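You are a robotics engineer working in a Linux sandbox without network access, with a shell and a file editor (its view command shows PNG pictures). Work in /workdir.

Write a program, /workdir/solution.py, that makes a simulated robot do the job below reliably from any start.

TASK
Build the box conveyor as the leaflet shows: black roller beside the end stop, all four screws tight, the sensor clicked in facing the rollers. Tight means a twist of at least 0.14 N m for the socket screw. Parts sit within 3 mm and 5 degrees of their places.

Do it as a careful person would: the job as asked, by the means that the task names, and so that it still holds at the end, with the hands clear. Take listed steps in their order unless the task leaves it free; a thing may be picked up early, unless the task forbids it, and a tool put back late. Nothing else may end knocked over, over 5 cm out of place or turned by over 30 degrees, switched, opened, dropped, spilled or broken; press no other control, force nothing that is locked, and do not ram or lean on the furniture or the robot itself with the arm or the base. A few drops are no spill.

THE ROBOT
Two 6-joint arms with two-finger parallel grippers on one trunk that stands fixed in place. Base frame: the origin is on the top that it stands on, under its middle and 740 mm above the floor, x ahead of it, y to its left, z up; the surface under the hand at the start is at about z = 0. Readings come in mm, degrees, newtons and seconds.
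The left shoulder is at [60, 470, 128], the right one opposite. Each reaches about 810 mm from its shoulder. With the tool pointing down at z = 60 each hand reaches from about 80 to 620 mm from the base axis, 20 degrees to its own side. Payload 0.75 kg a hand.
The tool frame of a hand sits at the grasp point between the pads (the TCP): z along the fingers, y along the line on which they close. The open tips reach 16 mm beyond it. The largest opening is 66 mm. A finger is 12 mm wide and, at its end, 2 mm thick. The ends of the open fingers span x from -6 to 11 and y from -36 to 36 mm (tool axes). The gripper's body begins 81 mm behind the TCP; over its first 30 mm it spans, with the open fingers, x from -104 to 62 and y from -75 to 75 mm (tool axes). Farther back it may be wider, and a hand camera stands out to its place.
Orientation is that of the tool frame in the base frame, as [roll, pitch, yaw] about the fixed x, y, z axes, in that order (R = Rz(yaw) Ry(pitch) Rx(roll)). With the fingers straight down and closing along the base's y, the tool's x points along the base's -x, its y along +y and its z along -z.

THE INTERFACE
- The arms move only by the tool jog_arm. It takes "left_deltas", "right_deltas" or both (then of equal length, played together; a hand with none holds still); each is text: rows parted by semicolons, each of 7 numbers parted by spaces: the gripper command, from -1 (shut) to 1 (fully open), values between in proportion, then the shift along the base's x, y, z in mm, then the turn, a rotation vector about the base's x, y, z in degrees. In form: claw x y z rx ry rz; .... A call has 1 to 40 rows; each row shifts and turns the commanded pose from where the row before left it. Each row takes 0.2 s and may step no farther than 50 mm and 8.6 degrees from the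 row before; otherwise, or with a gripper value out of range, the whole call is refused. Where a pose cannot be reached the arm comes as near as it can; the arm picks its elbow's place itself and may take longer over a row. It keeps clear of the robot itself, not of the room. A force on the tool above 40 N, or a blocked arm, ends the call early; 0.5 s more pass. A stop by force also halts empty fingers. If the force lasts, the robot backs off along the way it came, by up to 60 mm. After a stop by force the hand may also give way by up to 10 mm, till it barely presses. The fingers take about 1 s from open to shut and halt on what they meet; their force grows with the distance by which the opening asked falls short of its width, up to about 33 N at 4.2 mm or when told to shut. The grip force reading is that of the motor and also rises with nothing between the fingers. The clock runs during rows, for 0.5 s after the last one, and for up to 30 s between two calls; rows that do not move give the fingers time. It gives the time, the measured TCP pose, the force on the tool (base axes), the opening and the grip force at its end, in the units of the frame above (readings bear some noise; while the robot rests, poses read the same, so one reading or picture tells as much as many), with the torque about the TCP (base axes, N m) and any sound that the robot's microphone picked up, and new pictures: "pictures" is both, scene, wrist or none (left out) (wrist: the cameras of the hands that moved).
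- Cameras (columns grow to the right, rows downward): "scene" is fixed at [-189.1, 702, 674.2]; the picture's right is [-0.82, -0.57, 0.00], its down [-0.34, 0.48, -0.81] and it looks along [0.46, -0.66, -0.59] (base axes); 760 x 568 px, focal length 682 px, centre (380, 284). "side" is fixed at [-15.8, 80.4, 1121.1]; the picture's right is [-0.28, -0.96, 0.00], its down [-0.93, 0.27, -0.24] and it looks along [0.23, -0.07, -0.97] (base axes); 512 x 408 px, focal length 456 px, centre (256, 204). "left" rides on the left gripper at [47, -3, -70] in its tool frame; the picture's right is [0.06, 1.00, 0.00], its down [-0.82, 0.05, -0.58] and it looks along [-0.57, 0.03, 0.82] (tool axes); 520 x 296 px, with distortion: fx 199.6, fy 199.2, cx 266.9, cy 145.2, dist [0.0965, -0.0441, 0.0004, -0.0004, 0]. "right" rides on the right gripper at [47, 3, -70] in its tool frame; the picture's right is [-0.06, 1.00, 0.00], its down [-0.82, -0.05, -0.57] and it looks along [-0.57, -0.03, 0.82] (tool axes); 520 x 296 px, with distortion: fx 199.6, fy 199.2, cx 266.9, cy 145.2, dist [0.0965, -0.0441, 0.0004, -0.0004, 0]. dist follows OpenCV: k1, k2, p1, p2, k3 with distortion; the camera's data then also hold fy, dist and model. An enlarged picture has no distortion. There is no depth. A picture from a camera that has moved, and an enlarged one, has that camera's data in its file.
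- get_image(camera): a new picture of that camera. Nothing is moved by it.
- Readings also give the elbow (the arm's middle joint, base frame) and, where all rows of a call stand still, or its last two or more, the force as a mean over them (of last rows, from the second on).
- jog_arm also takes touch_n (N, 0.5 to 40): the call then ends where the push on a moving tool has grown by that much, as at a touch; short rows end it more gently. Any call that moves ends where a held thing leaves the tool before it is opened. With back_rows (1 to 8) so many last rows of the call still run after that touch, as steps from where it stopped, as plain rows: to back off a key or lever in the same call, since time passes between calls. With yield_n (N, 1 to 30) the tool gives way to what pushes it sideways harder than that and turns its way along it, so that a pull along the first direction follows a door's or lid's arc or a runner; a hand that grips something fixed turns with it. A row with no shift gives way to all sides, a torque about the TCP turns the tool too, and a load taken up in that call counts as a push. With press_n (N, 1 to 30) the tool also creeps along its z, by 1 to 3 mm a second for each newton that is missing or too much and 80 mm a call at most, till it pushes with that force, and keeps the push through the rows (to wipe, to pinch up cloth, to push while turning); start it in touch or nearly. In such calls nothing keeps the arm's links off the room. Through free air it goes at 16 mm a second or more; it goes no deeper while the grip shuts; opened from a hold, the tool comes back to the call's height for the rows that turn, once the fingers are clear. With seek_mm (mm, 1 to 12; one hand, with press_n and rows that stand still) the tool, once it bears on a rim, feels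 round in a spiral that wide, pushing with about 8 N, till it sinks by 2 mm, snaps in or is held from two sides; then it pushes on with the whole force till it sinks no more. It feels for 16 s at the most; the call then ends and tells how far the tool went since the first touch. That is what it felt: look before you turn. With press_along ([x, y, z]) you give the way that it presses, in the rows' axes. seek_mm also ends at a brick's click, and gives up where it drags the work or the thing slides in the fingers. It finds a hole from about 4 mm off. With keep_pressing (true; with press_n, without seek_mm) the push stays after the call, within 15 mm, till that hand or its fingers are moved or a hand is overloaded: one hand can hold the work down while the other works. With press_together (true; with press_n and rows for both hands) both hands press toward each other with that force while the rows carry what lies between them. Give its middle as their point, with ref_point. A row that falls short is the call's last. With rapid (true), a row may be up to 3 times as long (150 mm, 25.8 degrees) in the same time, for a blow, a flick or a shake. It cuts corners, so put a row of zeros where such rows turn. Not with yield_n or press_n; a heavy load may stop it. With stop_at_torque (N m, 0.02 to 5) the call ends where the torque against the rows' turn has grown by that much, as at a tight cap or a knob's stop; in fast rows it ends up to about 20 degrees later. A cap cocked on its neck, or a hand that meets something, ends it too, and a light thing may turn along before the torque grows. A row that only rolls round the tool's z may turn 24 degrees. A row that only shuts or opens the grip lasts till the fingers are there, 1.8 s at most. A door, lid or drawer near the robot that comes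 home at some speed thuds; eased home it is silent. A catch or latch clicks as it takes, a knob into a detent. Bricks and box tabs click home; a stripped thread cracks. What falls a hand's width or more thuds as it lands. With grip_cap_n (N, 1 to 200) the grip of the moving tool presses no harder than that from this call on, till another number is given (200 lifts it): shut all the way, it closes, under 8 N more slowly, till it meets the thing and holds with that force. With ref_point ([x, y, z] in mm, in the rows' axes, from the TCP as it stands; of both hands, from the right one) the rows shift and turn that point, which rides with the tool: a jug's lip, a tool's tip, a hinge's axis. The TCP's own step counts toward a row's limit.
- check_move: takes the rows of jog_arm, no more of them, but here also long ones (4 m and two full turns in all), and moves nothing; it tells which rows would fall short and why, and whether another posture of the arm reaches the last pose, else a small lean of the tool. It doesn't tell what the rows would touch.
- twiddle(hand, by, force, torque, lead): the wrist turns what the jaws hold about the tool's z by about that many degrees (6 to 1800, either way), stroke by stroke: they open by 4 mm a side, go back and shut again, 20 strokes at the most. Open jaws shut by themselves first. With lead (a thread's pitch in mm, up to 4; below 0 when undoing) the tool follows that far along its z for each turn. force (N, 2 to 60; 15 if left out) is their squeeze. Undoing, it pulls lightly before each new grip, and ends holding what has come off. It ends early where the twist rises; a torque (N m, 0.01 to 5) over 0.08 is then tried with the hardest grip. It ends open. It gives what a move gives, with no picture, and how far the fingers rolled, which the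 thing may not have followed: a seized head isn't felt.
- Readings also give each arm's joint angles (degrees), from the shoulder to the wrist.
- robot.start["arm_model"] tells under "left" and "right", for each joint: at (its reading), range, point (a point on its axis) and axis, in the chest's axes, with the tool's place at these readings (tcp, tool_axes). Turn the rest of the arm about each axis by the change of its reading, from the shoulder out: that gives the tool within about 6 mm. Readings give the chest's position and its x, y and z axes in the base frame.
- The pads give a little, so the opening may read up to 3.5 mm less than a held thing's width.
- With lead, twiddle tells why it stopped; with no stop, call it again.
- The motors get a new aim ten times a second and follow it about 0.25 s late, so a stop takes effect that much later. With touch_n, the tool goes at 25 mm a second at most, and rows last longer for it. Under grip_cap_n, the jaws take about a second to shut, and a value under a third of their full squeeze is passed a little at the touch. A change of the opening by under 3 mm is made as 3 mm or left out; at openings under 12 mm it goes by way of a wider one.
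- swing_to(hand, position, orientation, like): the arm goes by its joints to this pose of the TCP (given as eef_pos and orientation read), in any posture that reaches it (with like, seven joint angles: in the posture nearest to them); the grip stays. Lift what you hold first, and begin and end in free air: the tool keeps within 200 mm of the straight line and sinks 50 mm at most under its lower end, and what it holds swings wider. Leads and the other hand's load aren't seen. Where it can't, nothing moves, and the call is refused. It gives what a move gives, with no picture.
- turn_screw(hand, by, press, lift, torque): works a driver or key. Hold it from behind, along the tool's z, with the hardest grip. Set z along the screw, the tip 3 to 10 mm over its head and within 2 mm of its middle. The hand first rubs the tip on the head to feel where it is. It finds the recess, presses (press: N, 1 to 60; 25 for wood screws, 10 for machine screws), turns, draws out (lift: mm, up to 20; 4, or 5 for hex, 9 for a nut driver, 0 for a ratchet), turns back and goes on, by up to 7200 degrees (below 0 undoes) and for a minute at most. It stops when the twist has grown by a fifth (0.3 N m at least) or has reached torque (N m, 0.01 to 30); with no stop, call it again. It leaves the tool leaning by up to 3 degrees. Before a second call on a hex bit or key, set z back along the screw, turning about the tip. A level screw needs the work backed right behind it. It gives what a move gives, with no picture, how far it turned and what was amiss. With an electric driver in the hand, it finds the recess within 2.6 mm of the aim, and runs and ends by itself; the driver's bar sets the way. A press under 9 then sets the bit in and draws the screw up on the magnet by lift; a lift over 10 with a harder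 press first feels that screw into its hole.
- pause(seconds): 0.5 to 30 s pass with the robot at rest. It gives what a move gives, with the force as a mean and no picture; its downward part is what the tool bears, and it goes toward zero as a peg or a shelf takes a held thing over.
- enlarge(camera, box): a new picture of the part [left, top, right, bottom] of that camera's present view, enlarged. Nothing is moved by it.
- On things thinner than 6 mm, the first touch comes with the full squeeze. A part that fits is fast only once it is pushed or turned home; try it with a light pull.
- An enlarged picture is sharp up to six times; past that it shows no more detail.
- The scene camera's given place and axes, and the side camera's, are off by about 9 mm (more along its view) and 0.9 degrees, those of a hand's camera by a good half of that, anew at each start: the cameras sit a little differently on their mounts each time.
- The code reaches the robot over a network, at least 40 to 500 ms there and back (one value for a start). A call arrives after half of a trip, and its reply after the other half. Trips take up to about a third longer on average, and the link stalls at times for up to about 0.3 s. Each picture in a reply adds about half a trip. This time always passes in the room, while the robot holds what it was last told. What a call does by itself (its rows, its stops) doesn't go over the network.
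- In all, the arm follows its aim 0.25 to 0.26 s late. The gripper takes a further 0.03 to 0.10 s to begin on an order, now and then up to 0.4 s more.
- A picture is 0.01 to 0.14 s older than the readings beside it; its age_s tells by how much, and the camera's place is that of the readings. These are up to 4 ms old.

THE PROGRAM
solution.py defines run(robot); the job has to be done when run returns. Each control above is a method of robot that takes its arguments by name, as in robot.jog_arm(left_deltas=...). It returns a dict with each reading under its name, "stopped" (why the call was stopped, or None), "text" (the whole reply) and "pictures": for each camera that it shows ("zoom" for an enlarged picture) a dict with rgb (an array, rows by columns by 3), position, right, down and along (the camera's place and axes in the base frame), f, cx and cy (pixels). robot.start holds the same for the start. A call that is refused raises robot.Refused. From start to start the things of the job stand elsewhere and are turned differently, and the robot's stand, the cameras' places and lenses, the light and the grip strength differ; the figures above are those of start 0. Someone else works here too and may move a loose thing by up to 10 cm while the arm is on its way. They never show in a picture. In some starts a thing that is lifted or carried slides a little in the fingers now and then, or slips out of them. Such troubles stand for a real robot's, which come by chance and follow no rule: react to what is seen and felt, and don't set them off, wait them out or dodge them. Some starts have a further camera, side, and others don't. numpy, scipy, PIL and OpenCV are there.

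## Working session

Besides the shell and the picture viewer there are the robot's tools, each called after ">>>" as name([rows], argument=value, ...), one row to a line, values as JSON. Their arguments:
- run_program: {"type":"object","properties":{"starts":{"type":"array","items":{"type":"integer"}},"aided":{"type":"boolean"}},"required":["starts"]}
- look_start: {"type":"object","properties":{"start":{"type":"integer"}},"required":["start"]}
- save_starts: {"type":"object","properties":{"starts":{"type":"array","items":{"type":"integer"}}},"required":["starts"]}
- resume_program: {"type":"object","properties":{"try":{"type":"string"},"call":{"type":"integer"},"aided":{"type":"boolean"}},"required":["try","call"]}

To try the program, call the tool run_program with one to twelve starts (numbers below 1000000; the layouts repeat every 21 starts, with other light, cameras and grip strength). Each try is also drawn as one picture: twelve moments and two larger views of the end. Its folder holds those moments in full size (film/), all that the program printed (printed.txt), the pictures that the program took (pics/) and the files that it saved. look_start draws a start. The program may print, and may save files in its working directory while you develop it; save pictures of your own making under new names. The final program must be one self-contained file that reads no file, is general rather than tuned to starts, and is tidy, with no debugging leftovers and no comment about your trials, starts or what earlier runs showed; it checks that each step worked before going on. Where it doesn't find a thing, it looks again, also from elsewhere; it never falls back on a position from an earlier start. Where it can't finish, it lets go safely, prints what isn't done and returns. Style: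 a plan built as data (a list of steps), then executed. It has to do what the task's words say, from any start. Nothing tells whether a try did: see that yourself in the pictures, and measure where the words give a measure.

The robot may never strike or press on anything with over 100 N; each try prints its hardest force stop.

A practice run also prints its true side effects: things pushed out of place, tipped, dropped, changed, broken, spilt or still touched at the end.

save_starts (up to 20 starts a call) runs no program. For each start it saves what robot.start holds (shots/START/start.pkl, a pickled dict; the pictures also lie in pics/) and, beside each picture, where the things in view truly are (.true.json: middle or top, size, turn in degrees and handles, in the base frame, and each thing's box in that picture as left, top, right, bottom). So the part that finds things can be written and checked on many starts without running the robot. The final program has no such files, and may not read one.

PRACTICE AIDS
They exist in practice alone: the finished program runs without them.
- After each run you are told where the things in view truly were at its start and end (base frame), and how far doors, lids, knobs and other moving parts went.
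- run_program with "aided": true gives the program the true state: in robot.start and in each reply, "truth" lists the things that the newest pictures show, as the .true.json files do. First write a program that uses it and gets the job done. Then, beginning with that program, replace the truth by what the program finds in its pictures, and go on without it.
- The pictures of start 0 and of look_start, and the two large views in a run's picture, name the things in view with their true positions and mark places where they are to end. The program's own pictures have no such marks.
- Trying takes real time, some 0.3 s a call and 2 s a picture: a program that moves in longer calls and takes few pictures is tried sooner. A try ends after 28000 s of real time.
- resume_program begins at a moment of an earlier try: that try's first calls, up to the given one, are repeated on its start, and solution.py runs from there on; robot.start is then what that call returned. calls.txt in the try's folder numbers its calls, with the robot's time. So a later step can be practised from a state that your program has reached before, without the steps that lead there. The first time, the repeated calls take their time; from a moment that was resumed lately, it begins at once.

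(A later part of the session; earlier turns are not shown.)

```bash
cd /workdir && cat src/i_world.py
```

```text
# ---------------------------------------------------------------- the things on the table

SEATED_COVER = spread(0.7, 0.7, 0.7, 0.5, 0.5, 0.5)


def sighted(view, points, blockers):
    """Which of the points a view shows."""
    ahead = (points - view.T[:3, 3]) @ view.T[:3, 2] > 20
    return ahead & view.shows(view.project(points), 1) & ~hidden(view.T[:3, 3], points, blockers)


def refine(kind, views, guess, cover, blockers, start=None):
    """Fits a kind of thing by all its edges, from a start or else from the guess and from where its colour is."""
    distance, sway = np.linalg.norm(guess[:3, 3] - views[0].T[:3, 3]), np.sqrt(cover[0, 0])
    blur = min(np.sqrt(np.trace(cover[:3, :3])) + np.sqrt(np.trace(cover[3:, 3:])) * RAD * kind.length / 3, kind.radius) / distance

    def rough(layer, f):
        return Fit(kind.shape, views, guess, cover, blockers, layer, [w for w in (20, 12, 7, 4, 2.5) if w < 1.5 * blur * f]).T

    def best(starts):
        fits = [Fit(kind.shape, views, guess, cover, blockers, "plain", (2.5, 1.5, 1.0), T) for T in starts]
        return max(fits, key=lambda f: f.score - 0.5 * f.surprise)

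    starts, sharpest = [guess if start is None else start], max(view.f for view in views)
    if start is None and blur * views[0].f > 2:
        starts.append(rough(kind.layer, views[0].f))
    if start is None and sharpest > 1.2 * views[0].f and kind.length < 60:
        starts += [rough("plain", sharpest), rough("dark" if kind is SCREW else kind.layer, sharpest)]
    fit = best(starts)
    if kind in (RAIL, *ROLLERS):
        fit = best([fit.T @ shift(x) for x in (0, 4, -4, 8, -8, 12, -12) if abs(x) < 3 * sway])
    fit.fill = 1.0
    if kind.layer not in ("plain", "wood"):
        points, covers = apply(fit.T, kind.spine), blockers + kind.shape.placed(fit.T)[1:] * (kind is SENSOR)
        values = np.hstack([v.sample(kind.layer, v.project(points)[None])[0][sighted(v, points, covers)] for v in views])
        fit.fill = values.mean() if len(values) else 0.0
    coloured = fit.fill > 0.4 or (kind is SCREW and fit.share > 0.76 and fit.count > 50)
    fit.good = fit.share > (0.47 if kind in ROLLERS else 0.6) and fit.support > 12 and coloured
    return fit


def faces(T, eye):
    """Whether a sensor at this pose turns its lens towards the eye."""
    return unit(apply(inv(T), eye) - LENS)[1] < -0.3


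def shows_lens(view, T):
    """Whether a view shows something other than the orange housing where the lens of a sensor at this pose belongs."""
    points = apply(T, LENS + 3 * np.array([X, -X, Z, -Z]))
    return faces(T, view.T[:3, 3]) and sighted(view, points, []).all() and view.sample("orange", view.project(points)[None]).mean() < 0.3


def cradled(rest, place, T):
    """The pose in the notches of a rest at that place for a roller near T, or None if it does not lie there."""
    there = inv(place) @ T
    if abs(there[0, 3]) < rest.length / 2 - 8 and abs(there[1, 3]) < 20 and abs(there[1, 0]) > 0.98:
        return shift(*apply(place, there[0, 3] * X)[:2], 22) @ turn(z=heading(T[:3, 0]))
    return None


class Thing:
    size = 6

    def __init__(self, kind, T):
        self.kind, self.T, self.sighted, self.misses = kind, T, T, 0

    def adjust(self, step):
        self.T = self.T @ twist(step)

    def solids(self):
        return self.kind.bulk.placed(self.T)


class World:
    """Where the frame and the things are; every sighting also improves the calibration of the arm."""

    def __init__(self, belief, arms):
        self.belief, self.things, self.seated, self.refuted = belief, [], [], []
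        self.frame = self.top = self.bare = None
        posts = Shape().cylinder(56, 0, 45, 12).cylinder(42, 0, 110, 12).cylinder(24, 0, 1000, 12)
        for arm in arms:
            base = shift(*arm.links.shoulder[:2])
            posts.cylinder(112, 0, 16, 12, T=base).cylinder(80, 0, 62, 12, T=base).cylinder(58, 0, 170, 12, T=base)
        self.room = posts.solids

    def solids(self, but=()):
        return self.room + [s for thing in self.things if thing not in but for s in thing.solids()]

    def blockers(self, but=()):
        """The solids that may hide something."""
        return self.room + [s for thing in self.things if thing not in but for s in thing.kind.shape.placed(thing.T)]

    def add(self, kind, T):
        self.things.append(Thing(kind, T))
        self.put(self.things[-1], T)
        return self.things[-1]

    def put(self, thing, T):
        """Starts anew on a thing's pose; its height follows from what bears it, where that is plain."""
        kind, cover = thing.kind, thing.kind.cover
        if kind in ROLLERS:
            T = T @ turn(x=-np.degrees(np.arctan2(T[2, 1], T[2, 2])))
        if kind in PARTS:
            borne = self.borne(thing, T)
            if borne is None:
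                T = raised(T, max(-kind.lowest(T), 0))
            else:
                T, axes = borne, adjoint(pose(axes=borne[:3, :3].T))
                cover = axes @ spread(5, 5, 0.5, 0.7, 0.7, 6) @ axes.T
        thing.T = T
        self.belief.add(thing, cover)

    def borne(self, thing, T):
        """The pose near T of a part that lies flat on the table, or of a roller in the notches of its rest."""
        kind, flat = thing.kind, thing.kind.flat(T)
        points = apply(flat, kind.spine)
        for rest in self.of(*ROLLER_RESTS) if kind in ROLLERS else ():
            if cradled(rest.kind, rest.T, T) is not None:
                return cradled(rest.kind, rest.T, T)
        under = np.vstack([points * (1, 1, 0) + z * Z for z in (2, 5)])
        near = np.abs(points - apply(T, kind.spine)).max() < (11 if kind in ROLLERS else 5.5)
        return flat if near and clearances(under[None], 0.0, self.solids([thing])).min() > 2 else None

    def remove(self, thing):
        self.belief.drop(thing)
        self.things.remove(thing)

    def observe(self, views, thing, start=None, blockers=()):
        """Fits a thing in views that were taken at one pose; a good fit is taken in."""
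        view, calibration = views[0], views[0].eye.calibration
        calibration.travel(view.reading)
        for each in views:
            each.eye.correct(each)
        H = np.zeros((6, len(self.belief.cover)))
        H[:, self.belief.slots(thing)] = np.eye(6)
        H[:, self.belief.slots(calibration)] = -adjoint(inv(thing.T) @ view.tool) @ calibration.model(view.reading)[1]
        cover = 2 * H @ self.belief.cover @ H.T
        fit = refine(thing.kind, views, thing.T, cover, self.blockers([thing]) + list(blockers), start)
        if fit.good:
            self.belief.learn(H, fit.information, (fit.information + np.linalg.inv(cover)) @ untwist(inv(thing.T) @ fit.T))
            for each in views:
                each.eye.correct(each)
        return fit

    def find_frame(self, views):
        """Finds the frame in the first views of a hand that is not yet calibrated."""
        outline = Kind("outline", Shape().box((-178, 200), (-82, 82), (0, 1)), "grey", [], np.ones(6))
        T = Chart(views, "grey", WALL_TOP, 4, box=(60, 560, -450, 450)).matches(outline, np.eye(4), -1, 1)[0][1]
        sway, chance = np.array([18, 10, 10, 2.5, 2.5, 2]), np.random.default_rng(0)
        starts = [T @ turn(z=180 * k) @ twist(chance.normal(size=6) * sway * (k > 1)) for k in range(24)]
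        frame = frame_kind()
        fits = [Fit(frame.shape, views, start, spread(*1.5 * sway), widths=(12, 7, 4, 2.5)) for start in starts]
        T = max(fits, key=lambda f: f.support - 0.6 * f.count).T
        fit = Fit(frame.shape, views[:1], T, spread(9, 9, 9, 2, 2, 2), widths=(7, 4, 2.5, 1.5))
        if fit.share < 0.65 or fit.support < 80:
            return False
        self.frame = self.frame or self.add(frame, shift(*T[:2, 3]) @ turn(z=heading(T[:3, 0])))
        return self.observe(views[:1], self.frame, fit.T).good

    def find_room(self, views):
        """Finds the table top, the wall along its right edge, and the leaflet: the largest pale patch behind the frame."""
        self.bare = Chart(views, "table", 0, 4)
        top = self.bare.largest_patch()
        self.top = cv2.convexHull(top[top[:, 0] < 610, :2].astype(np.float32))[:, 0]
        edge = max(top[np.abs(top[:, 0] - x) < 60, 1].min() for x in (320, 440))
        self.room += Shape().box((-400, 900), (edge - 100, edge), (0, 1000)).solids
        x = self.frame.T[0, 3]
        patch = Chart(views, "grey", 0, 4, self.solids(), (x + 100, x + 360, -350, 350)).largest_patch()
        foot = patch[patch[:, 0] < patch[:, 0].min() + 60]
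        T = shift(foot[:, 0].min() + 5, (foot[:, 1].min() + foot[:, 1].max()) / 2) @ turn(z=-90)
        self.room += LEAFLET.bulk.placed(Fit(LEAFLET.shape, views, T, LEAFLET.cover, self.solids(), widths=(12, 7, 4, 2)).T)

    def of(self, *kinds):
        return [thing for thing in self.things if thing.kind in kinds]

    def missing(self, kind):
        return kind.count - len(self.of(kind)) - sum(step.kind is kind for step in self.seated)

    def leads(self, views, kind):
        """Where the colours suggest a thing of this kind."""
        for rest in kind.rests[:2]:
            level = 0.7 * kind.bulk.placed(rest)[0][1][:, 2].max() + 1
            if kind in ROLLER_RESTS:
                chart = Chart(views, kind.layer, level + 6, 4, self.room + self.frame.solids())
                chart.values = closed(chart.values, 5)
                chart.confine(self.top, [s for thing in self.things if thing.kind.layer == "wood" for s in thing.solids()])
            else:
                chart = Chart(views, kind.layer, level, 2 if kind.length < 60 else 4, self.solids())
            yield from chart.confine(self.top, self.room).matches(kind, rest, 0.2, self.missing(kind) + (12 if kind is SCREW else 3))

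    def can_rest(self, kind, T):
        """Whether a thing can be at this pose: not in the table, and a screw on its tip only in its holder."""
        if kind is SCREW and T[2, 2] > 0.7:
            return all((np.abs(apply(inv(holder.T), T[:3, 3])[:2]) < (98, 12)).all() for holder in self.of(HOLDER))
        return kind.lowest(T) > -8

    def search(self, views, kind, least=0.66):
        """Adds the things of a kind that the views show and that are not known yet."""
        fits, solids = [], self.solids()
        for match, T in self.leads(views, kind) if self.missing(kind) else ():
            near = sorted(views, key=lambda v: np.linalg.norm(v.T[:3, 3] - T[:3, 3]))
            near = [v for v in near if sighted(v, apply(raised(T, 30 * (kind.layer == "wood")), kind.spine), solids).mean() > 0.2][:5]
            for guess in kind.lookalikes(T) if near else ():
                fit = refine(kind, near, guess, kind.cover, solids)
                refuted = sum(np.linalg.norm(place - fit.T[:3, 3]) < 12 for place in self.refuted)
                if fit.good and self.can_rest(kind, fit.T) and fit.share > min(least + 0.05 * max(refuted - 1, 0), 0.8) - 0.4 * max(match - 0.5, 0):
                    load = sum(kind in ROLLER_RESTS and cradled(kind, fit.T, roller.T) is not None for roller in self.of(*ROLLERS))
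                    fits.append(((fit.share - 0.45) ** 2 * fit.fill * (match + 0.3) * (1 + 2 * load), fit.T))
        for _, T in sorted(fits, key=lambda f: -f[0]):
            others = [s for thing in self.things if kind.layer != "wood" or thing.kind.layer == "wood" for s in thing.solids()]
            taken = (clearances(apply(T, kind.spine)[:, None], 0.0, others).min(1, initial=20) < -1).mean() > 0.6
            if self.missing(kind) and not taken:
                self.add(kind, T)

    def find_all(self, views):
        """Finds the large things, improves the calibration on them, and then finds all things anew."""
        for kind in LARGE:
            self.search(views, kind)
        for view in views:
            self.tie(view)
        for thing in self.of(*LARGE):
            self.remove(thing)
        for kind in LARGE + LARGE + (SCREW,):
            self.search([view.eye.correct(view) for view in views], kind)
        for thing in self.of(*PARTS):
            self.put(thing, thing.sighted)

    def tie(self, view):
        """Observes every large thing with clear edges that a view shows well."""
        for thing in self.things:
            points = apply(raised(thing.T, 10), thing.kind.spine)
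            if np.linalg.norm(thing.T[:3, 3] - view.T[:3, 3]) < 400 and thing.kind not in (SCREW, STEEL_ROLLER):
                if sighted(view, points, [] if thing is self.frame else self.solids([thing])).mean() > 0.3:
                    self.observe([view], thing)

    def confirm(self, views, thing):
        """Fits a loose thing anew, allowing for a small move and for a mistaken turn; tells whether it is still there."""
        kind, level = thing.kind, adjoint(pose(axes=thing.T[:3, :3].T))
        self.belief.fade(thing, np.ones(6), level @ spread(2, 2, 0.2, 0.2, 0.2, 2) @ level.T)
        fits = [refine(kind, views, T, kind.cover, self.blockers([thing])) for T in kind.lookalikes(thing.T)]
        best = max(fits, key=lambda f: f.score + 0.03 * f.count * (f is fits[0]))
        if best.good and (best is not fits[0] or np.linalg.norm(best.T[:3, 3] - thing.T[:3, 3]) > 8):
            self.put(thing, best.T)
        return best.good and self.observe(views, thing, best.T).good

    def is_home(self, views, thing, seat):
        """Whether a part fits the pictures in its seat at least as well as when it is caught on the way in."""
        kind, T, blockers = thing.kind, self.frame.T @ seat, self.blockers([thing])
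        homes = [refine(kind, views, raised(T, -depth), SEATED_COVER, blockers) for depth in ((0, 2.5, 5) if kind is SCREW else (0,))]
        home, caught = max(homes, key=lambda f: f.score), [raised(T, kind.entry)]
        if kind.length > 60:
            caught += [raised(T, kind.entry / 2) @ turn(y=k * kind.entry / kind.length / RAD) for k in (1, -1)]
        rivals = [refine(kind, views, start, 2 * SEATED_COVER, blockers, start).score for start in caught]
        note('   home', '%.2f %d %.1f' % (home.share, home.count, home.fill), fmt(untwist(inv(T) @ home.T)), 'score %.0f' % home.score, fmt(rivals, 0))
        return home.good and home.score > max(rivals) - 0.02 * home.count and (kind is not SENSOR or shows_lens(views[-1], home.T))

    def build_in(self, thing, step):
        """From now on a part counts as a piece of the frame."""
        self.remove(thing)
        self.seated.append(step)
        self.frame.kind = frame_kind(self.seated)

    def take_out(self, step):
        """A part that was seated counts as a loose thing again."""
        self.seated.remove(step)
        self.frame.kind = frame_kind(self.seated)
        self.add(step.kind, self.frame.T @ step.seat)
```

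```bash
cd /workdir && cat src/j_plan.py
```

```text
# ---------------------------------------------------------------- grasps and routes

BACK_OFF = 45.0
TABLE = Shape().box((-500, 1000), (-1000, 1000), (-50, -1.5)).solids


def down(yaw, pitch=0.0):
    """The tool pointing down; a positive pitch lifts the side of its camera."""
    return turn(z=yaw) @ turn(y=180 + pitch)


class Hold:
    """A way to hold a part: the tool's pose in the part's axes, the width gripped, and the opening on the way there."""

    def __init__(self, T, width, opening, cost):
        self.T, self.width, self.opening, self.cost = T, width, opening, cost


def allow(kind, T, depth, width, cost=0.0):
    """Adds holds that bring a point of the pads, so far from the fingers' ends, to the origin of T."""
    for spare, tight in ((15, 0.0), (8, 2.0)):
        kind.holds.append(Hold(T @ shift(-2.0, 0, depth - 16), width, width + spare, cost + tight))


def list_holds():
    pitches = (-36, -24, -12, 0, 12, 24, 36)
    for kind in ROLLERS:
        kind.turns = [turn(x=roll) @ turn(z=yaw) for roll in range(0, 360, 10) for yaw in (0, 180)]
        for x, pitch in product((-26, -16, -6, 8, 22), pitches):
            hold = shift(x) @ down(0, pitch)
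            unseen = apply(inv(hold), (-62, 0, 0))[0] - 42
            allow(kind, hold, 7, 2 * kind.radius, (x / 22) ** 2 + np.clip(unseen, 0, 4))
    for kind in (RAIL, END_STOP):
        kind.turns = [np.eye(4), turn(z=180)]
        kind.skews = [turn(x=roll) @ T for roll in (-17, -10, 10, 17) for T in kind.turns]
    for x, z, pitch in product((0, -8, 8, -18, 18, -30, 30), (-2, 0, 2), pitches):
        allow(RAIL, shift(x, 0, z + 5.5 * abs(np.sin(pitch * RAD))) @ down(0, pitch), 0, 26, (x / 5) ** 2 + z + 2)
    for x, z, pitch in product((0, -12, 12, -28, 28), (6, 10), pitches):
        allow(END_STOP, shift(x, 0, z) @ down(0, pitch), 6, 20, (x / 8) ** 2 + z / 4)
    for yaw, pitch in product((0, 180), range(-180, 180, 10)):
        for z in (0, 6, 12):
            allow(SENSOR, shift(z=z) @ down(yaw + 90, pitch), 6, 24)
        allow(SENSOR, shift(0, -1.5, 10) @ down(yaw, pitch), 6, 23, 15)
    SCREW.turns = [turn(z=yaw) for yaw in range(0, 360, 10)]
    for depth, pitch in product((3, 5), (-110, -95, -81, -65, -48, -40, -32, -20, 0, 20, 32, 40, 48, 65, 81, 95, 110)):
        allow(SCREW, shift(z=10) @ down(0, pitch), depth, 13, (5 - depth) / 2 + (pitch > 0) * 2)
    for kind in (SCREW, *ROLLERS):
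        kind.skews = [T @ shift(y=y) for y in (-5, 5) for T in kind.turns]
    for lean, yaw, depth in product((81, 90), (0, 180), (2.5, 4)):
        allow(SCREW, turn(x=-lean) @ down(yaw), depth, 27.5, 3)


def strain(arm, tools):
    """How near the joints come to their limits at these poses; infinite beyond them."""
    q = arm.links.joints(tools) - arm.calibration.offsets()
    margin = np.minimum(q - JOINT_RANGES[:, 0], JOINT_RANGES[:, 1] - q)
    return np.where(margin.min(-1) < 0, np.inf, 3 * (np.clip(1 - margin / 18, 0, 1) ** 2).sum(-1))


def room_for(arm, tools, opening, solids, extra=np.zeros((0, 4)), far=20.0):
    """How far the hand (with extra balls) and the forearm stay from the solids at each of these poses."""
    balls = np.vstack([hand_balls(opening), extra])
    centres = balls[:, :3] @ np.swapaxes(tools[:, :3, :3], 1, 2) + tools[:, None, :3, 3]
    elbows, wrists = arm.links.elbows(arm.links.joints(tools)), tools[:, :3, 3] - arm.links.hand * tools[:, :3, 2]
    forearm = np.stack([elbows + share * (wrists - elbows) for share in (0, 0.3, 0.6, 0.8)], 1)
    radii, fingers = balls[:, 3] + 3 * (balls[:, 3] > 0), balls[:, 3] == 0
    groups = ((centres[:, fingers], 0.0), (centres[:, ~fingers], radii[~fingers]), (forearm, 40.0))
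    return np.min([clearances(points, radius, solids, far).min(1) for points, radius in groups], 0)


def leaning(tools):
    """A cost for how far the tool leans, and for how far its fingers stand at different heights."""
    tilt, slant = np.degrees(np.arccos(np.clip(-tools[..., 2, 2], -1, 1))), np.degrees(np.arcsin(np.abs(tools[..., 2, 1]).clip(0, 1)))
    return np.where((tilt < 53) & (slant < 32), (tilt / 30) ** 2 + (slant / 12) ** 2, np.inf)


def rate(arm, kind, holds, T, solids, given=0.0, most=900, picking=False):
    """For each hold of a part at T: the cost (added to the given one) of its best turn, and that turn."""
    turns = np.array(kind.turns + kind.skews * picking)
    tools = (T @ turns)[None] @ np.array([hold.T for hold in holds])[:, None]
    cost = leaning(tools) + np.reshape(given, (-1, 1))
    cost[:, len(kind.turns):] += 6
    chosen = np.nonzero(np.isfinite(cost))
    ways = np.array([tools[chosen], tools[chosen] @ shift(z=-BACK_OFF / 2), tools[chosen] @ shift(z=-BACK_OFF),
                     raised(tools[chosen], BACK_OFF / 2), raised(tools[chosen], BACK_OFF)])
    estimate = cost[chosen] + strain(arm, ways[::2]).max(0)
    best = np.argsort(estimate)[:min(most, np.isfinite(estimate).sum())]
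    openings, final = np.array([holds[h].opening for h in chosen[0][best]]), np.full(cost.shape, np.inf)
    for opening in set(openings):
        each = best[openings == opening]
        poses = ways[:, each].reshape(-1, 4, 4)
        room = room_for(arm, poses, opening, solids, far=8.0).reshape(5, -1).min(0)
        room = np.minimum(room, 2 * room_for(arm, ways[0, each], opening, TABLE))
        final[chosen[0][each], chosen[1][each]] = np.where(room > 0.8, estimate[each] + 14 / np.clip(room, 0.8, 8) - 1.75, np.inf)
    return final.min(1), turns[final.argmin(1)]


class Move:
    """A pick: which arm takes which thing how, and where it lays it down if it cannot bring it to its goal."""

    def __init__(self, cost=np.inf, arm=None, thing=None, hold=None, turn=None, spot=None):
        self.cost, self.arm, self.thing, self.hold, self.turn, self.spot = cost, arm, thing, hold, turn, spot

    def tool(self):
        return self.thing.T @ self.turn @ self.hold.T


class Planner:
    def __init__(self, world, arms):
        self.world, self.arms, self.chance = world, arms, np.random.default_rng(1)
        self.failures = dict.fromkeys(arms, 0)

    def burden(self, thing):
        """A cost for each hold of a thing: high if other parts lean on it, and mixed up if the fingers have missed it before."""
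        lifted = np.array([apply(raised(thing.T, dz), thing.kind.spine) for dz in (12, 24)])
        others = [s for other in self.world.things if other is not thing and other.kind in PARTS for s in other.solids()]
        leant_on = clearances(lifted, 0.4 * thing.kind.radius, others).min(initial=1) < 0
        return 25.0 * leant_on + thing.misses * self.chance.uniform(1, 9, len(thing.kind.holds))

    def finals(self, kind, goal, solids):
        """For each arm, the cost of each hold at the goal; one that would merely set the part upright counts as a long detour."""
        base = np.array([hold.cost for hold in kind.holds])
        detour = base + 50 + 3 * leaning(goal @ np.array([hold.T for hold in kind.holds]))
        return {arm: np.minimum(rate(arm, kind, kind.holds, goal, solids, base + 4 * self.failures[arm])[0], detour) for arm in self.arms}

    def first_move(self, things, goal, aside, most=900):
        """The best way to bring one of these things to the goal, or to a spot from which it can get there."""
        kind, best, sources = things[0].kind, Move(), []
        base, finals = np.array([hold.cost for hold in kind.holds]), self.finals(kind, goal, self.world.solids(things))
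        for thing, arm in product(things, self.arms):
            costs, turns = rate(arm, kind, kind.holds, thing.T, self.world.solids([thing]), base + self.burden(thing), most, True)
            sources.append((costs, arm, thing, turns))
            total = costs + np.where(finals[arm] - base < 50, finals[arm] - base, np.inf)
            if total.min() < best.cost and not aside:
                best = Move(total.min(), arm, thing, kind.holds[total.argmin()], turns[total.argmin()])
        costs, arm, thing, turns = min(sources, key=lambda source: source[0].min())
        if best.cost > costs.min() + 18 and np.isfinite(costs.min()):
            cost, h, spot = self.relay(arm, kind, kind.holds, costs, finals, self.world.solids([thing]))
            if cost + 12 < best.cost:
                best = Move(cost, arm, thing, kind.holds[h], turns[h], spot)
        return self.first_move(things, goal, aside, 30000) if best.arm is None and most < 30000 else best

    def free_spots(self, kind, solids):
        """Some poses in which a part would lie on the bare table, each with the room around it."""
        bare, count = self.world.bare, int(3000 + kind.length ** 2 / 5)
        green = cv2.erode((closed(bare.values.astype(np.float32), 2) > 0.6).astype(np.uint8), disc((kind.radius + 8) / bare.cell))
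        turned = np.array([turn(z=yaw) @ rest for yaw in range(0, 360, 3) for rest in kind.rests[:1 if kind is SCREW else 3]])
        spots = self.chance.choice(turned, count)
        spots[:, :2, 3] = self.chance.uniform((90, -430), (480, 430), (count, 2))
        spines = kind.spine @ np.swapaxes(spots[:, :3, :3], 1, 2) + spots[:, None, :3, 3]
        column, row = np.moveaxis(np.clip(bare.cells(spines), 0, np.array(green.shape[::-1]) - 1), -1, 0)
        on_top = green[row, column].all(1)
        room = clearances(spines[on_top], kind.radius, solids, 40.0).min(1)
        return zip(spots[on_top][room > 14], room[room > 14])

    def relay(self, arm, kind, holds, costs, finals, solids):
        """The best free spot at which this arm can lay a part down so that an arm can take it on to its goal."""
        best, tried = (np.inf, 0, None), 0
        for spot, room in self.free_spots(kind, solids):
            first = rate(arm, kind, holds, spot, solids, costs, 10)[0] + (40 - room) / 8
            if first.min() < best[0]:
                second = min(rate(other, kind, kind.holds, spot, solids, finals[other], 10)[0].min() for other in self.arms)
                best, tried = min(best, (first.min() + min(second, 100), first.argmin(), spot), key=lambda b: b[0]), tried + 1
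            if tried > (400 if best[0] > 50 else 150):
                break
        return best

    def route(self, arm, goal):
        """Joint angles of the lowest path to the goal that keeps the arm and its load clear."""
        start, solids, options = arm.tool, self.world.solids() + TABLE, []
        limits = JOINT_RANGES.T + arm.calibration.offsets()
        load = np.c_[apply(inv(arm.hold.T), arm.part.spine), np.full(len(arm.part.spine), arm.part.radius)] if arm.part else np.zeros((0, 4))
        for height, share in product((0, 120, 165, 215, 270), (0, 0.5, 1)):
            ups = [arm.links.drawn_in(raised(T, max(height - T[2, 3], 0)), 0) if height > T[2, 3] else T for T in (start, goal)]
            q = arm.links.joints(np.array([start, ups[0]] + [arm.links.drawn_in(T, share) for T in ups if share] + [ups[1], goal]))
            q[1:-1] = np.clip(q[1:-1], np.minimum(limits[0], q[[0, -1]].min(0)), limits[1])
            tools = arm.links.tools(np.vstack([np.linspace(a, b, 2 + int(np.abs(b - a).max() / 2.5)) for a, b in zip(q, q[1:])]))
            room = room_for(arm, tools, arm.gap, solids, load, 30.0)
            need = np.minimum(*(room[k] + 0.3 * np.linalg.norm(tools[:, :3, 3] - tools[k, :3, 3], axis=1) for k in (0, -1))).clip(None, 22)
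            options.append(((room - need).min(), arm.links.tools(q)))
            if options[-1][0] > -1:
                break
        return [arm.joints_for(T) for T in max(options, key=lambda option: option[0])[1][1:]]


list_holds()
```

```bash
cd /workdir && sed -n 1,250p src/k_job.py
```

```text
# ---------------------------------------------------------------- the job

# Places for looking, given for the left hand: x, y, z, yaw and pitch.
SURVEY = [(330, 130, 235, 0, 0), (370, 130, 215, 70, -10), (350, 130, 215, -80, 10), (200, 130, 215, -80, 0), (220, 130, 215, 0, 20),
          (200, 150, 215, 80, 0), (300, 400, 215, 80, 0), (300, 400, 215, 0, 20), (300, 400, 215, -80, 0), (390, 400, 215, 0, 0)]
PARKING = (300, 410, 225, 0, 0)
FINGER_BOX, PIXELS_PER_MM = (150, 70, 400, 200), 3.5
IN_HAND_COVER = spread(3, 0.5, 2, 1.0, 4, 1.0)
SLIP_COVER = spread(4, 0.6, 4, 1.5, 9, 1.5)
PADS = np.array(list(product((-2, 2, 6), [0], (4, 8, 12, 15))), float)
TIGHT, HEAD = 0.14, 11.7  # the twist asked of a screw, and the opening that the fingers read on its head


def station(arm, x, y, z, yaw, pitch):
    return shift(x, arm.sign * y, z) @ down(arm.sign * yaw, pitch)


class Job:
    def __init__(self, robot):
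        self.robot, self.sounds, belief = robot, [], Belief()
        self.arms = [Arm(robot, side, belief, self.sounds) for side in ("left", "right")]
        self.world = World(belief, self.arms)
        self.planner = Planner(self.world, self.arms)
        self.last_seen, self.lost = np.array([300.0, 0.0, 0.0]), False

    # ---- moving and looking

    def travel(self, arm, goal):
        for other in self.arms:
            if other is not arm:
                self.park(other)
        arm.follow(self.planner.route(arm, goal))

    def park(self, arm):
        goal = station(arm, *PARKING)
        if np.linalg.norm(gap_to(arm.tool, goal)[:3]) > 40:
            arm.follow(self.planner.route(arm, goal))

    def pictures(self, arm, *focus):
        """A wide view, and a close one of each set of points."""
        views = [arm.eye.view(arm.picture(), arm.gap)]
        for points in focus:
            pixels = np.clip(views[0].project(points), 0, views[0].size)
            half = np.maximum(np.ptp(pixels, axis=0) / 2 + 14, (52, 36))
            middle = np.clip((pixels.min(0) + pixels.max(0)) / 2 + (5, -2), half, views[0].size - half)
            if half[0] < 170 and half[1] < 140:
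                f = PIXELS_PER_MM * np.linalg.norm(np.mean(points, 0) - views[0].T[:3, 3])
                views.append(arm.eye.view(shrunk(arm.picture(np.r_[middle - half, middle + half]), f), arm.gap))
        return views

    def survey(self):
        """Calibrates both hands on the frame and finds all things."""
        world, views = self.world, []
        for arm in self.arms:
            arm.open(WIDEST)
            pictures = []
            for place in SURVEY:
                self.travel(arm, station(arm, *place))
                pictures += [arm.picture()] if pictures else [arm.picture(FINGER_BOX), arm.picture()]
            arm.eye.tune(pictures[:5], arm.gap)
            own = [arm.eye.view(picture, arm.gap) for picture in pictures[1:]]
            if not any(world.find_frame([own[k] for k in order]) for order in ((2, 0, 4), (4, 3, 0), (3, 2, 1))):
                raise Trouble("the frame is not in sight")
            for k in (4, 3, 0, 1, 5, 7, 8, 9, 6):
                world.observe([own[k]], world.frame)
            views += own
        world.find_room([view.eye.correct(view) for view in views])
        world.find_all(views)
        for kind in PARTS:
            if world.missing(kind):
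                self.hunt(kind)

    def hunt(self, kind):
        """Looks for missing parts from other places, first from near where something was last seen."""
        world, views, self.lost = self.world, [], False
        for arm in sorted(self.arms, key=lambda a: -a.sign * self.last_seen[1]):
            arm.open(WIDEST)
            goals = [moved(station(arm, *place), self.planner.chance.uniform(-1, 1, 6) * (20, 20, 0, 0, 0, 8)) for place in SURVEY]
            for goal in sorted(goals, key=lambda T: np.linalg.norm(T[:2, 3] - self.last_seen[:2])):
                self.travel(arm, goal)
                views += self.pictures(arm)
                world.tie(views[-1])
                if len(views) > 1:
                    world.search(views, kind, 0.77 if len(views) < 6 else 0.72)
                if not world.missing(kind):
                    return
        world.search(views, kind, 0.64)

    def lose(self, thing):
        self.last_seen, self.lost = thing.T[:3, 3], True
        self.world.refuted.append(self.last_seen)
        self.world.remove(thing)
        raise Trouble(f"the {thing.kind.name} is not where it was")

    def look_at(self, arm, thing):
        """Pictures of a thing from where the hand is; they also renew the frame's pose if they show it."""
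        views, frame = self.pictures(arm, np.vstack([corners for _, corners in thing.solids()])), self.world.frame
        if sighted(views[0], apply(raised(frame.T, WALL_TOP), frame.kind.spine), []).mean() > 0.3:
            self.world.observe(views[:1], frame)
        return views

    def approach(self, thing):
        """Brings a hand to where it has a good view of a thing, from another side each time; gives that arm."""
        solids, blockers, options = self.world.solids(), self.world.blockers([thing]), []
        for arm, yaw, pitch in product(self.arms, range(-180, 180, 15), (-25, 0, 25)):
            T = shift(*thing.T[:3, 3]) @ down(yaw, pitch) @ shift(z=-65 - thing.kind.radius)
            eye = (T @ arm.eye.mount)[:3, 3]
            covered = hidden(eye, apply(thing.T, thing.kind.spine), blockers).mean() + (thing.kind is SENSOR and not faces(thing.T, eye))
            cost = strain(arm, T) + 100 / max(room_for(arm, T[None], WIDEST, solids)[0], 0.1) + 20 * covered
            options.append((cost + abs(pitch) / 10 + self.planner.chance.uniform(0, 8), arm, T))
        _, arm, T = min(options, key=lambda option: option[0])
        arm.open(WIDEST)
        self.travel(arm, T)
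        return arm

    def sight(self, arm, thing):
        """Measures a loose thing from close by."""
        if not self.world.confirm(self.look_at(arm, thing), thing):
            self.lose(thing)

    def loaded(self):
        """The arm that holds a part, if any."""
        return next((arm for arm in self.arms if arm.part), None)

    def goal_of(self, kind):
        """Where the next part of a kind belongs."""
        return self.world.frame.T @ next(step.seat for step in PLAN if step.kind is kind and step not in self.world.seated)

    def check_grip(self, arm):
        """Notices when the part has left the fingers."""
        if arm.part and not -5.5 < arm.gap - arm.hold.width < 4:
            name, self.last_seen, self.lost, arm.part = arm.part.name, arm.tool[:3, 3], True, None
            raise Trouble(f"the {name} is not in the fingers")

    def measure(self, arm, *focus):
        """Measures how the part sits in the fingers, allowing for a slip, and where the frame is."""
        self.check_grip(arm)
        kind, to_part, taken = arm.part, adjoint(arm.hold.T @ shift(z=12)), arm.tool @ inv(arm.taken)
        views, blockers = self.pictures(arm, *focus), self.world.blockers()
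        fit = refine(kind, views, taken, to_part @ IN_HAND_COVER @ to_part.T, blockers, arm.load())
        if fit.share < (0.6 if kind in ROLLERS else 0.72):
            slips = [taken @ twist(to_part @ (x, 0, z, 0, pitch, 0)) for x, z, pitch in product((0, -8, 8), (0, 5), (0, -15, 15))]
            slipped = max((refine(kind, views, T, to_part @ SLIP_COVER @ to_part.T, blockers) for T in slips), key=lambda f: f.score)
            pinched = clearances(apply(arm.tool, PADS)[None], 0.0, kind.shape.placed(slipped.T)).min() < 0
            if slipped.good and pinched and slipped.score > fit.score + 0.08 * fit.count:
                fit, arm.taken = slipped, inv(slipped.T) @ arm.tool
        CUR['hand'] = '%.2f/%d' % (fit.share, fit.count)
        if fit.good:
            arm.hold = Hold(inv(fit.T) @ arm.tool, arm.hold.width, arm.hold.opening, 0.0)
        return self.world.observe(views, self.world.frame, blockers=kind.shape.placed(arm.load())).good and fit.good

    # ---- picking and laying down

    def pick(self, move):
        """Takes a thing up, unless it turns out to lie elsewhere than was planned for."""
        arm, thing = move.arm, move.thing
        planned = move.tool()
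        arm.open(move.hold.opening)
        self.travel(arm, planned @ shift(z=-BACK_OFF))
        for distance in (BACK_OFF / 2, 8):
            self.sight(arm, thing)
            change = gap_to(planned, move.tool())
            if np.linalg.norm(change[:3]) > 7 or np.linalg.norm(change[3:]) > 9:
                return
            arm.slide(move.tool() @ shift(z=-distance))
        thing.misses += 1
        if arm.settle(move.tool() @ shift(z=-8), 1.2, 3) < 4:
            arm.slide(move.tool())
            if arm.settle(move.tool(), 1.2, 1) < 7:
                arm.open(0)
        if not -5.5 < arm.gap - move.hold.width < 4:
            arm.open(move.hold.opening)
            arm.slide(arm.tool @ shift(z=-BACK_OFF))
            raise Trouble(f"the fingers missed the {thing.kind.name}")
        slip = untwist(inv(move.tool()) @ arm.tool) * (1, 0, 1, 0, 1, 0)
        arm.part, arm.hold = thing.kind, Hold(move.hold.T @ twist(slip), move.hold.width, move.hold.opening, 0.0)
        arm.taken, arm.origin, arm.spot, arm.misses = arm.hold.T, arm.load(), move.spot, 0
        self.world.remove(thing)
        arm.slide(raised(arm.tool, BACK_OFF), pace=10)
        self.check_grip(arm)

    def fetch(self, things, aside=False):
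        """Takes up one of the things; if none seems to offer a hold, has a closer look at them."""
        move = self.planner.first_move(things, self.goal_of(things[0].kind), aside)
        if move.arm:
            return self.pick(move)
        for thing in things:
            self.sight(self.approach(thing), thing)
        raise Trouble(f"no hand can get hold of the {things[0].kind.name}")

    def let_go(self, arm):
        """Opens the fingers and backs off; gives the thing that was held."""
        thing = self.world.add(arm.part, arm.load())
        arm.part = None
        arm.open(arm.hold.opening)
        arm.slide(arm.tool @ shift(z=-BACK_OFF / 2))
        arm.slide(arm.tool @ shift(z=-BACK_OFF / 2))
        return thing

    def landing(self, arm, T):
        """How the held part is best turned to come down at T, or None if it cannot."""
        costs, turns = rate(arm, arm.part, [arm.hold], T, self.world.solids())
        return turns[0] if np.isfinite(costs[0]) else None

    def lay_down(self, arm):
        """Lays the part on a free spot of the table from which it can be taken to its seat, or else back where it was."""
        kind, solids = arm.part, self.world.solids()
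        self.measure(arm, apply(arm.load(), kind.spine))
        if arm.spot is None or self.landing(arm, arm.spot) is None:
            finals = self.planner.finals(kind, self.goal_of(kind), solids)
            arm.spot = self.planner.relay(arm, kind, [arm.hold], np.zeros(1), finals, solids)[2]
        spot = arm.origin
        if arm.spot is not None:
            spot = arm.spot @ self.landing(arm, arm.spot)
            spot = raised(spot, -kind.lowest(spot))
        self.travel(arm, raised(spot, BACK_OFF) @ arm.hold.T)
        self.measure(arm, apply(arm.load(), kind.spine))
        arm.slide(raised(spot, 8) @ arm.hold.T)
        arm.slide(raised(spot, -3) @ arm.hold.T, pace=4, free=False)
        self.sight(arm, self.let_go(arm))

    # ---- fitting parts

    def accept(self, arm, thing, step):
        """Looks whether a thing is home in the seat of a step, and if so counts it to the frame."""
        home = self.world.is_home(self.look_at(arm, thing), thing, step.seat)
        if home:
            self.world.build_in(thing, step)
        return home

    def insert(self, arm, step, turned):
        """Brings the held part into its seat; tells whether it is there when the hand has let go."""
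        kind, world = arm.part, self.world

        def aim(height, x=0.0, y=0.0):
            return raised(world.frame.T @ shift(x, y) @ step.seat, height) @ turned @ arm.hold.T

        def height():
            return (arm.load()[:3, 3] - (world.frame.T @ step.seat)[:3, 3])[2]

        def measure():
            return self.measure(arm, *[apply(world.frame.T @ step.seat, ends) for ends in kind.ends])

        arm.misses += 1
        self.travel(arm, aim(kind.above + 22))
        measure()
        arm.slide(aim(kind.above + 4))
        measure()
        arm.settle(aim(kind.above + 3), 0.8, 2)
        arm.slide(aim(kind.entry + 2), pace=6, free=False)
```

```bash
cd /workdir && sed -n 250,470p src/k_job.py; cat tail.py body.py
```

```text
        arm.slide(aim(kind.entry + 2), pace=6, free=False)
        probe, inside = kind.entry - 7, kind.entry - 4
        arm.slide(aim(probe), pace=4, free=False)
        for radius in (2.0, 3.5):
            if height() > inside:
                circle = [aim(probe, radius * np.cos(a), radius * np.sin(a)) for a in np.radians(np.arange(0, 406, 45))]
                arm.follow([arm.joints_for(T) for T in circle + [aim(probe)]], free=False)
        if height() < inside:
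            arm.slide(aim(-4), pace=4, free=False)
            measure()
            if height() < kind.play:
                return self.accept(arm, self.let_go(arm), step)
        self.planner.failures[arm] += 1
        arm.slide(aim(kind.above + 10))
        return False

    def seat(self, step):
        """One move towards seating a part; tells whether it is seated."""
        kind, world = step.kind, self.world
        goal, arm = world.frame.T @ step.seat, self.loaded()
        if arm:
            turned = self.landing(arm, goal) if arm.spot is None and arm.misses < 3 else None
            return self.lay_down(arm) if turned is None else self.insert(arm, step, turned)
        if world.missing(kind) and (self.lost or not world.of(kind)):
            self.hunt(kind)
        if not world.of(kind):
            raise Trouble(f"no {kind.name} is in sight")
        astray = [thing for thing in world.of(kind) if np.linalg.norm(thing.T[:3, 3] - goal[:3, 3]) < 30]
        for thing in astray[:1]:
            for _ in range(2):
                arm = self.approach(thing)
                if self.accept(arm, thing, step):
                    return True
            self.sight(arm, thing)
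        return self.fetch(astray or world.of(kind))

    def reach_down(self, place, over, opening, yaws, pitches=(0,), roll=None):
        """Brings the handier arm over a place on the frame; gives it, and its pose with the fingers' ends there."""
        options, solids = [], self.world.solids([self.world.frame])
        for arm, yaw, pitch in product(self.arms, yaws, pitches):
            T = shift(*place[:3, 3]) @ down(yaw, pitch) @ shift(z=-16)
            tools = np.array([self.world.frame.T @ raised(T, dz) for dz in (0, over)])
            cost = strain(arm, tools).mean() + 30 / max(room_for(arm, tools, opening, solids).min(), 0.1) + abs(pitch) / 4
            options.append((cost + (0 if roll is None else abs(arm.links.joints(tools[0])[5] - roll) / 10), arm, T))
        _, arm, T = min(options, key=lambda option: option[0])
        arm.open(opening)
        self.travel(arm, raised(self.world.frame.T @ T, over))
        return arm, T

    def gauge(self, arm, step):
        """How far the head of a screw that has been set stands over the rail."""
        frame, halfway = self.world.frame, raised(step.seat, 4)
        views = self.pictures(arm, np.vstack([corners for _, corners in SCREW.shape.placed(frame.T @ halfway)]))
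        self.world.observe(views, frame)
        cover, blockers = spread(0.7, 0.7, 4, 2, 2, 0.01), self.world.blockers()
        fits = [refine(SCREW, views, frame.T @ halfway, cover, blockers, frame.T @ raised(step.seat, z)) for z in np.linspace(0, 8, 4)]
        fit = max(fits, key=lambda f: f.score)
        if not fit.good:
            self.world.take_out(step.after)
            raise Trouble("the screw cannot be made out in its hole")
        return (inv(frame.T @ step.seat) @ fit.T)[2, 3]

    def tighten(self, step):
        """Turns a screw in with the fingers; tells whether its head is down and has twice taken more than the twist asked."""
        frame = self.world.frame
        arm, T = self.reach_down(step.seat @ shift(z=6), 25, 21, range(-180, 180, 10), roll=-145)
        self.gauge(arm, step)
        arm.settle(raised(frame.T @ T, 12), 0.7, 3)
        arm.slide(raised(frame.T @ T, -3), pace=4, free=False)
        rail, sinking, proofs = arm.reading[2, 3], 1.0, 0
        arm.slide(raised(arm.tool, 16))
        for _ in range(16):
            out = self.gauge(arm, step)
            if out < 1.3 and proofs >= 2:
                return True
            height, aside, turns = (1.8, 2.5, [12] * 24) if out < 1.3 else (out + 1.0, 1.5, [145] * 2)
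            goal = frame.T @ T @ shift(-aside)
            goal = raised(goal, rail + height + sinking - arm.calibration.reading_for(goal)[2, 3])
            arm.settle(raised(goal, 6), 0.7, 3)
            arm.slide(goal, pace=4, free=False)
            arm.relax()
            arm.open(0)
            sinking += 0.6 * (rail + height - arm.reading[2, 3])
            roll, z0 = arm.q[5], arm.reading[2, 3]
            twists = self.stroke(arm, turns) if abs(arm.gap - HEAD) < 2 else []
            note('  stroke', height, 'z', z0 - rail, arm.reading[2, 3] - rail, 'gap', arm.gap, fmt(twists, 2))
            proofs += sum(felt > TIGHT + 0.04 for felt in twists) >= 2 and arm.reading[2, 3] > rail + 0.3
            arm.open(21)
            arm.slide(raised(arm.tool, 14))
            arm.roll(roll - arm.q[5])
        return False

    def stroke(self, arm, turns):
        """Rolls the gripping hand till the fingers slip round the head, or off it; gives the twists felt."""
        twists = []
        try:
            for degrees in turns:
                if arm.gap > HEAD - 2 and sum(felt > TIGHT + 0.04 for felt in twists) < 3:
                    twists.append(arm.roll(degrees))
        except Trouble:
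            if arm.gap > HEAD - 2:
                raise
        return twists

    def snapped(self):
        """Whether the sensor has been heard to snap in, and not to pop out since."""
        return [sound for sound in self.sounds if sound in ("snap", "pop")][-1:] == ["snap"]

    def click(self, step):
        """Grips the sensor low down and pushes it straight into its socket, harder and harder; tells whether it is fast."""
        if self.snapped():
            return True
        frame = self.world.frame
        arm, T = self.reach_down(step.seat @ shift(z=-3), BACK_OFF, 52, (90, -90), (0, 4, -4, 8, -8, 14, -14, 20, -20))
        self.world.observe(self.pictures(arm), frame)
        arm.slide(raised(frame.T @ T, 25))
        self.world.observe(self.pictures(arm), frame)
        goal = frame.T @ T @ shift(-2.0)
        arm.settle(raised(goal, 8), 0.7, 3)
        arm.slide(goal, pace=4)
        arm.relax()
        try:
            arm.open(0)
            if abs(arm.gap - 23) > 2:
                self.world.take_out(step.after)
                raise Trouble("the sensor does not stand in its socket")
            q = arm.q
            for force in (5, 9, 13, 17, 22):
                if not self.snapped():
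                    arm.push(q, force)
            arm.relax()
        finally:
            arm.open(52)
        arm.slide(raised(goal, BACK_OFF))
        return self.snapped()

    def clear_frame(self, step):
        """One move towards taking out what lies in the frame; tells whether it is empty."""
        if self.loaded():
            return self.lay_down(self.loaded())
        for thing in self.world.of(*PARTS):
            points = apply(inv(self.world.frame.T) @ thing.T, thing.kind.spine)
            if ((np.abs(points[:, 0] - 10) < 180) & (np.abs(points[:, 1]) < 70)).any():
                return self.fetch([thing], aside=True)
        return True

    def find_things(self, step):
        self.survey()
        return True

    def rest(self, step):
        for arm in self.arms:
            self.park(arm)
        return True

    def recover(self):
        """After trouble: finds out what the hands still hold, and gets them clear."""
        for arm in self.arms:
            if arm.part:
                arm.open(0)
                if not -5.5 < arm.gap - arm.hold.width < 4:
                    self.last_seen, self.lost, arm.part = arm.tool[:3, 3], True, None
                    arm.open(arm.hold.opening)
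            elif arm.opening == 0:
                arm.open(26)
            if arm.tool[2, 3] < 110:
                arm.slide(arm.links.drawn_in(raised(arm.tool, BACK_OFF), 0))

    def do(self, step):
        """Works at a step till it is done, or till it has been tried too often."""
        troubled, self.planner.failures = False, dict.fromkeys(self.arms, 0)
        for _ in range(20):
            try:
                if troubled:
                    troubled = self.recover()
                if step.after and step.after not in self.world.seated and not self.do(step.after):
                    break
                if step.action(self, step):
                    return True
            except (Trouble, self.robot.Refused) as trouble:
                print(f"{step.name}: {trouble}")
                troubled = True
        return False

    def put_away(self, step):
        """One move towards empty hands; tells whether they are empty."""
        arm = self.loaded()
        return self.lay_down(arm) if arm else True


class Step:
    """What to do, with which kind of part, where that belongs on the frame, and which step must have seated it."""

    def __init__(self, name, action, kind=None, seat=None, after=None):
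        self.name, self.action, self.kind, self.seat, self.after = name, action, kind, seat, after


def set_and_fasten(name, kind, seat, verb, action, depth):
    first = Step(f"set {name}", Job.seat, kind, raised(seat, depth))
    return first, Step(f"{verb} {name}", action, seat=seat, after=first)


HOLES = [shift(x, y, WALL_TOP + 8) for y in (RAIL_LINE, -RAIL_LINE) for x in (SCREW_AT, -SCREW_AT)]
PLAN = [
    Step("find the parts", Job.find_things),
    Step("clear the frame", Job.clear_frame),
    *[Step(f"seat steel roller {k + 1}", Job.seat, STEEL_ROLLER, shift(x, 0, 40) @ turn(z=90)) for k, x in enumerate(SLOTS[-2::-1])],
    Step("seat the black roller", Job.seat, BLACK_ROLLER, shift(SLOTS[-1], 0, 40) @ turn(z=90)),
    *[Step(f"seat rail {k + 1}", Job.seat, RAIL, shift(0, y, WALL_TOP + 7)) for k, y in enumerate((RAIL_LINE, -RAIL_LINE))],
    *[step for k, hole in enumerate(HOLES) for step in set_and_fasten(f"screw {k + 1}", SCREW, hole, "tighten", Job.tighten, 5)],
    Step("seat the end stop", Job.seat, END_STOP, shift(END_WALL, 0, END_WALL_TOP + 16) @ turn(z=90)),
    *set_and_fasten("the sensor", SENSOR, shift(*SOCKET, 66), "click in", Job.click, 1),
    Step("take the hands away", Job.rest),
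]
GIVING_UP = [Step("put down what is held", Job.put_away), PLAN[-1]]
def run(robot):
    job = Job(robot)
    for k, step in enumerate(PLAN):
        if not job.do(step):
            for last in GIVING_UP:
                job.do(last)
            print("Not done:", ", ".join(left.name for left in PLAN[k:]))
            return
    print("The conveyor is built.")
import io, os
RESUME = 'RESUMEPATH'
STOP = STOPAT
def _ids():
    return {k: v for k, v in globals().items() if isinstance(v, Kind) or (isinstance(v, type) and v.__module__ == Kind.__module__)} | {'PLAN%d' % k: s for k, s in enumerate(PLAN)}
def save_state(job, k, name):
    ids = {id(v): n for n, v in _ids().items()}; ids[id(job.robot)] = 'robot'
    class P(pickle.Pickler):
        def persistent_id(s, o): return ids.get(id(o))
    with open(name, 'wb') as f: P(f).dump((k, job))
def load_state(name, robot):
    ids = dict(_ids(), robot=robot)
    class U(pickle.Unpickler):
        def persistent_load(s, n): return ids[n]
    return U(open(name, 'rb')).load()
CUR = {}
def spy(cls, name, after):
    f = getattr(cls, name)
    def g(self, *a, **k):
        r = f(self, *a, **k); after(self, r, *a, **k); return r
    setattr(cls, name, g)
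def fmt(v, d=1): return ' '.join('%.*f' % (d, x) for x in v)
NAMES = {'black roller': 'brake roller', 'rail': 'guide rail', 'screw': 'socket screw', 'sensor': 'box sensor'}
def near(kind, T):
    c = [t['centre'] + [t['tilt']] for t in REC[0].truth if t['name'] == NAMES.get(kind.name, kind.name) and 'centre' in t]
    return min(c, key=lambda p: np.linalg.norm(p[:3] - T[:3, 3])) if c else None
def terr(kind, T):
    p = near(kind, T)
    return fmt(T[:3, 3] - p[:3]) if p else '-'
def where(arm):
    job, step = CUR['job'], CUR['step']
    if arm.part and step.kind is arm.part:
        S = job.world.frame.T @ step.seat; L = arm.load()
        if np.linalg.norm(L[:3, 3] - S[:3, 3]) < 70:
            e = apply(inv(job.world.frame.T), apply(L, arm.part.spine[[0, -1]])); h = apply(step.seat, arm.part.spine[[0, -1]])
            d = min((e - h, e[::-1] - h), key=np.linalg.norm)
            return 'seat ' + fmt(d.mean(0)) + ' ends ' + fmt((d[1] - d[0]) / 2)
    return 'tool ' + fmt(arm.tool[:3, 3])
def seatpos():
    return fmt((CUR['job'].world.frame.T @ CUR['step'].seat)[:2, 3]) if CUR['step'].kind else ''
def instrument():
    spy(Arm, 'follow', lambda a, r, J, *x, **k: note('   move', a.side[0], where(a), 'miss', fmt(a.reading[:3, 3] - a.links.chain(J[-1])[1][:3, 3]), 'F', fmt(r[a.side + '_ft_force'], 0), r.get('heard') or ''))
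    spy(Arm, 'push', lambda a, r, q, f: note('   push', f, fmt(a.reading[:3, 3]), a.sounds[-2:], near(SENSOR, a.tool)))
    spy(Arm, 'open', lambda a, r, o: note('   open', a.side[0], o, 'gap %.1f' % a.gap))
    spy(Job, 'measure', lambda j, r, a, *f: note('  measure', r, where(a), 'hold', fmt(untwist(inv(a.hold.T))), 'err', terr(a.part, a.load()), 'S', seatpos(), 'q', fmt(a.q[1:], 0), CUR['hand'], *CUR['fits'][-1:]))
    spy(World, 'confirm', lambda w, r, v, t, *x: note('  confirm', r, t.kind.name, fmt(t.T[:3, 3]), 'err', terr(t.kind, t.T), 'fits', *CUR['fits'][-1:]))
    spy(Job, 'gauge', lambda j, r, a, k, *x: note('  gauge', float(r), 'truth', near(SCREW, j.world.frame.T @ k.seat), 'fits', *CUR['fits'][-5:]))
    spy(World, 'search', lambda w, r, v, k, *x: k in PARTS and note('  search', k.name, len(v), [fmt(t.T[:3, 3], 0) for t in w.of(k)]))
    spy(Planner, 'first_move', lambda p, m, *x, **k: m.arm and note(" plan", m.arm.side, m.thing.kind.name, fmt(m.thing.T[:3, 3]), 'cost %.0f' % m.cost, 'tilt %.0f' % np.degrees(np.arccos(-m.tool()[2, 2] * .99999)),
        'hold', fmt(untwist(inv(m.hold.T)), 0), 'open', m.hold.opening, 'spot', m.spot is not None and fmt(m.spot[:3, 3], 0)))
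    f0 = refine; CUR['fits'] = []
    def refine2(kind, *a, **k):
        f = f0(kind, *a, **k); CUR['fits'] = CUR['fits'][-5:] + ['%s:%.2f/%d/%.1f' % (kind.name[:3], f.share, f.count, f.fill)]; return f
    globals()['refine'] = refine2
    globals()['print'] = lambda *a: note('!!', *a)
#EXTRA
def run(robot):
    robot = Rec(robot); REC.append(robot); instrument(); first = 0
    open('src.py', 'w').write(open(__file__).read())
    if RESUME:
        first, job = load_state(RESUME, robot)
    else: job = Job(robot)
    CUR['job'] = job; out = []
    try:
        for k, step in enumerate(PLAN):
            if k < first: continue
            if k >= STOP: break
            CUR['step'] = step; note('STEP', k, step.name); t0 = robot.t
            if k: save_state(job, k, 'state%02d_%d.pkl' % (k, robot.n))
            ok = job.do(step); out.append('%d%s' % (robot.t - t0, '' if ok else 'FAIL'))
            if not ok: break
        else: k += 1
        save_state(job, k, 'state%02d_%d_end.pkl' % (k, robot.n))
    except Exception:
        note(traceback.format_exc()); out.append('EXC')
    import builtins; builtins.print(*out)
```

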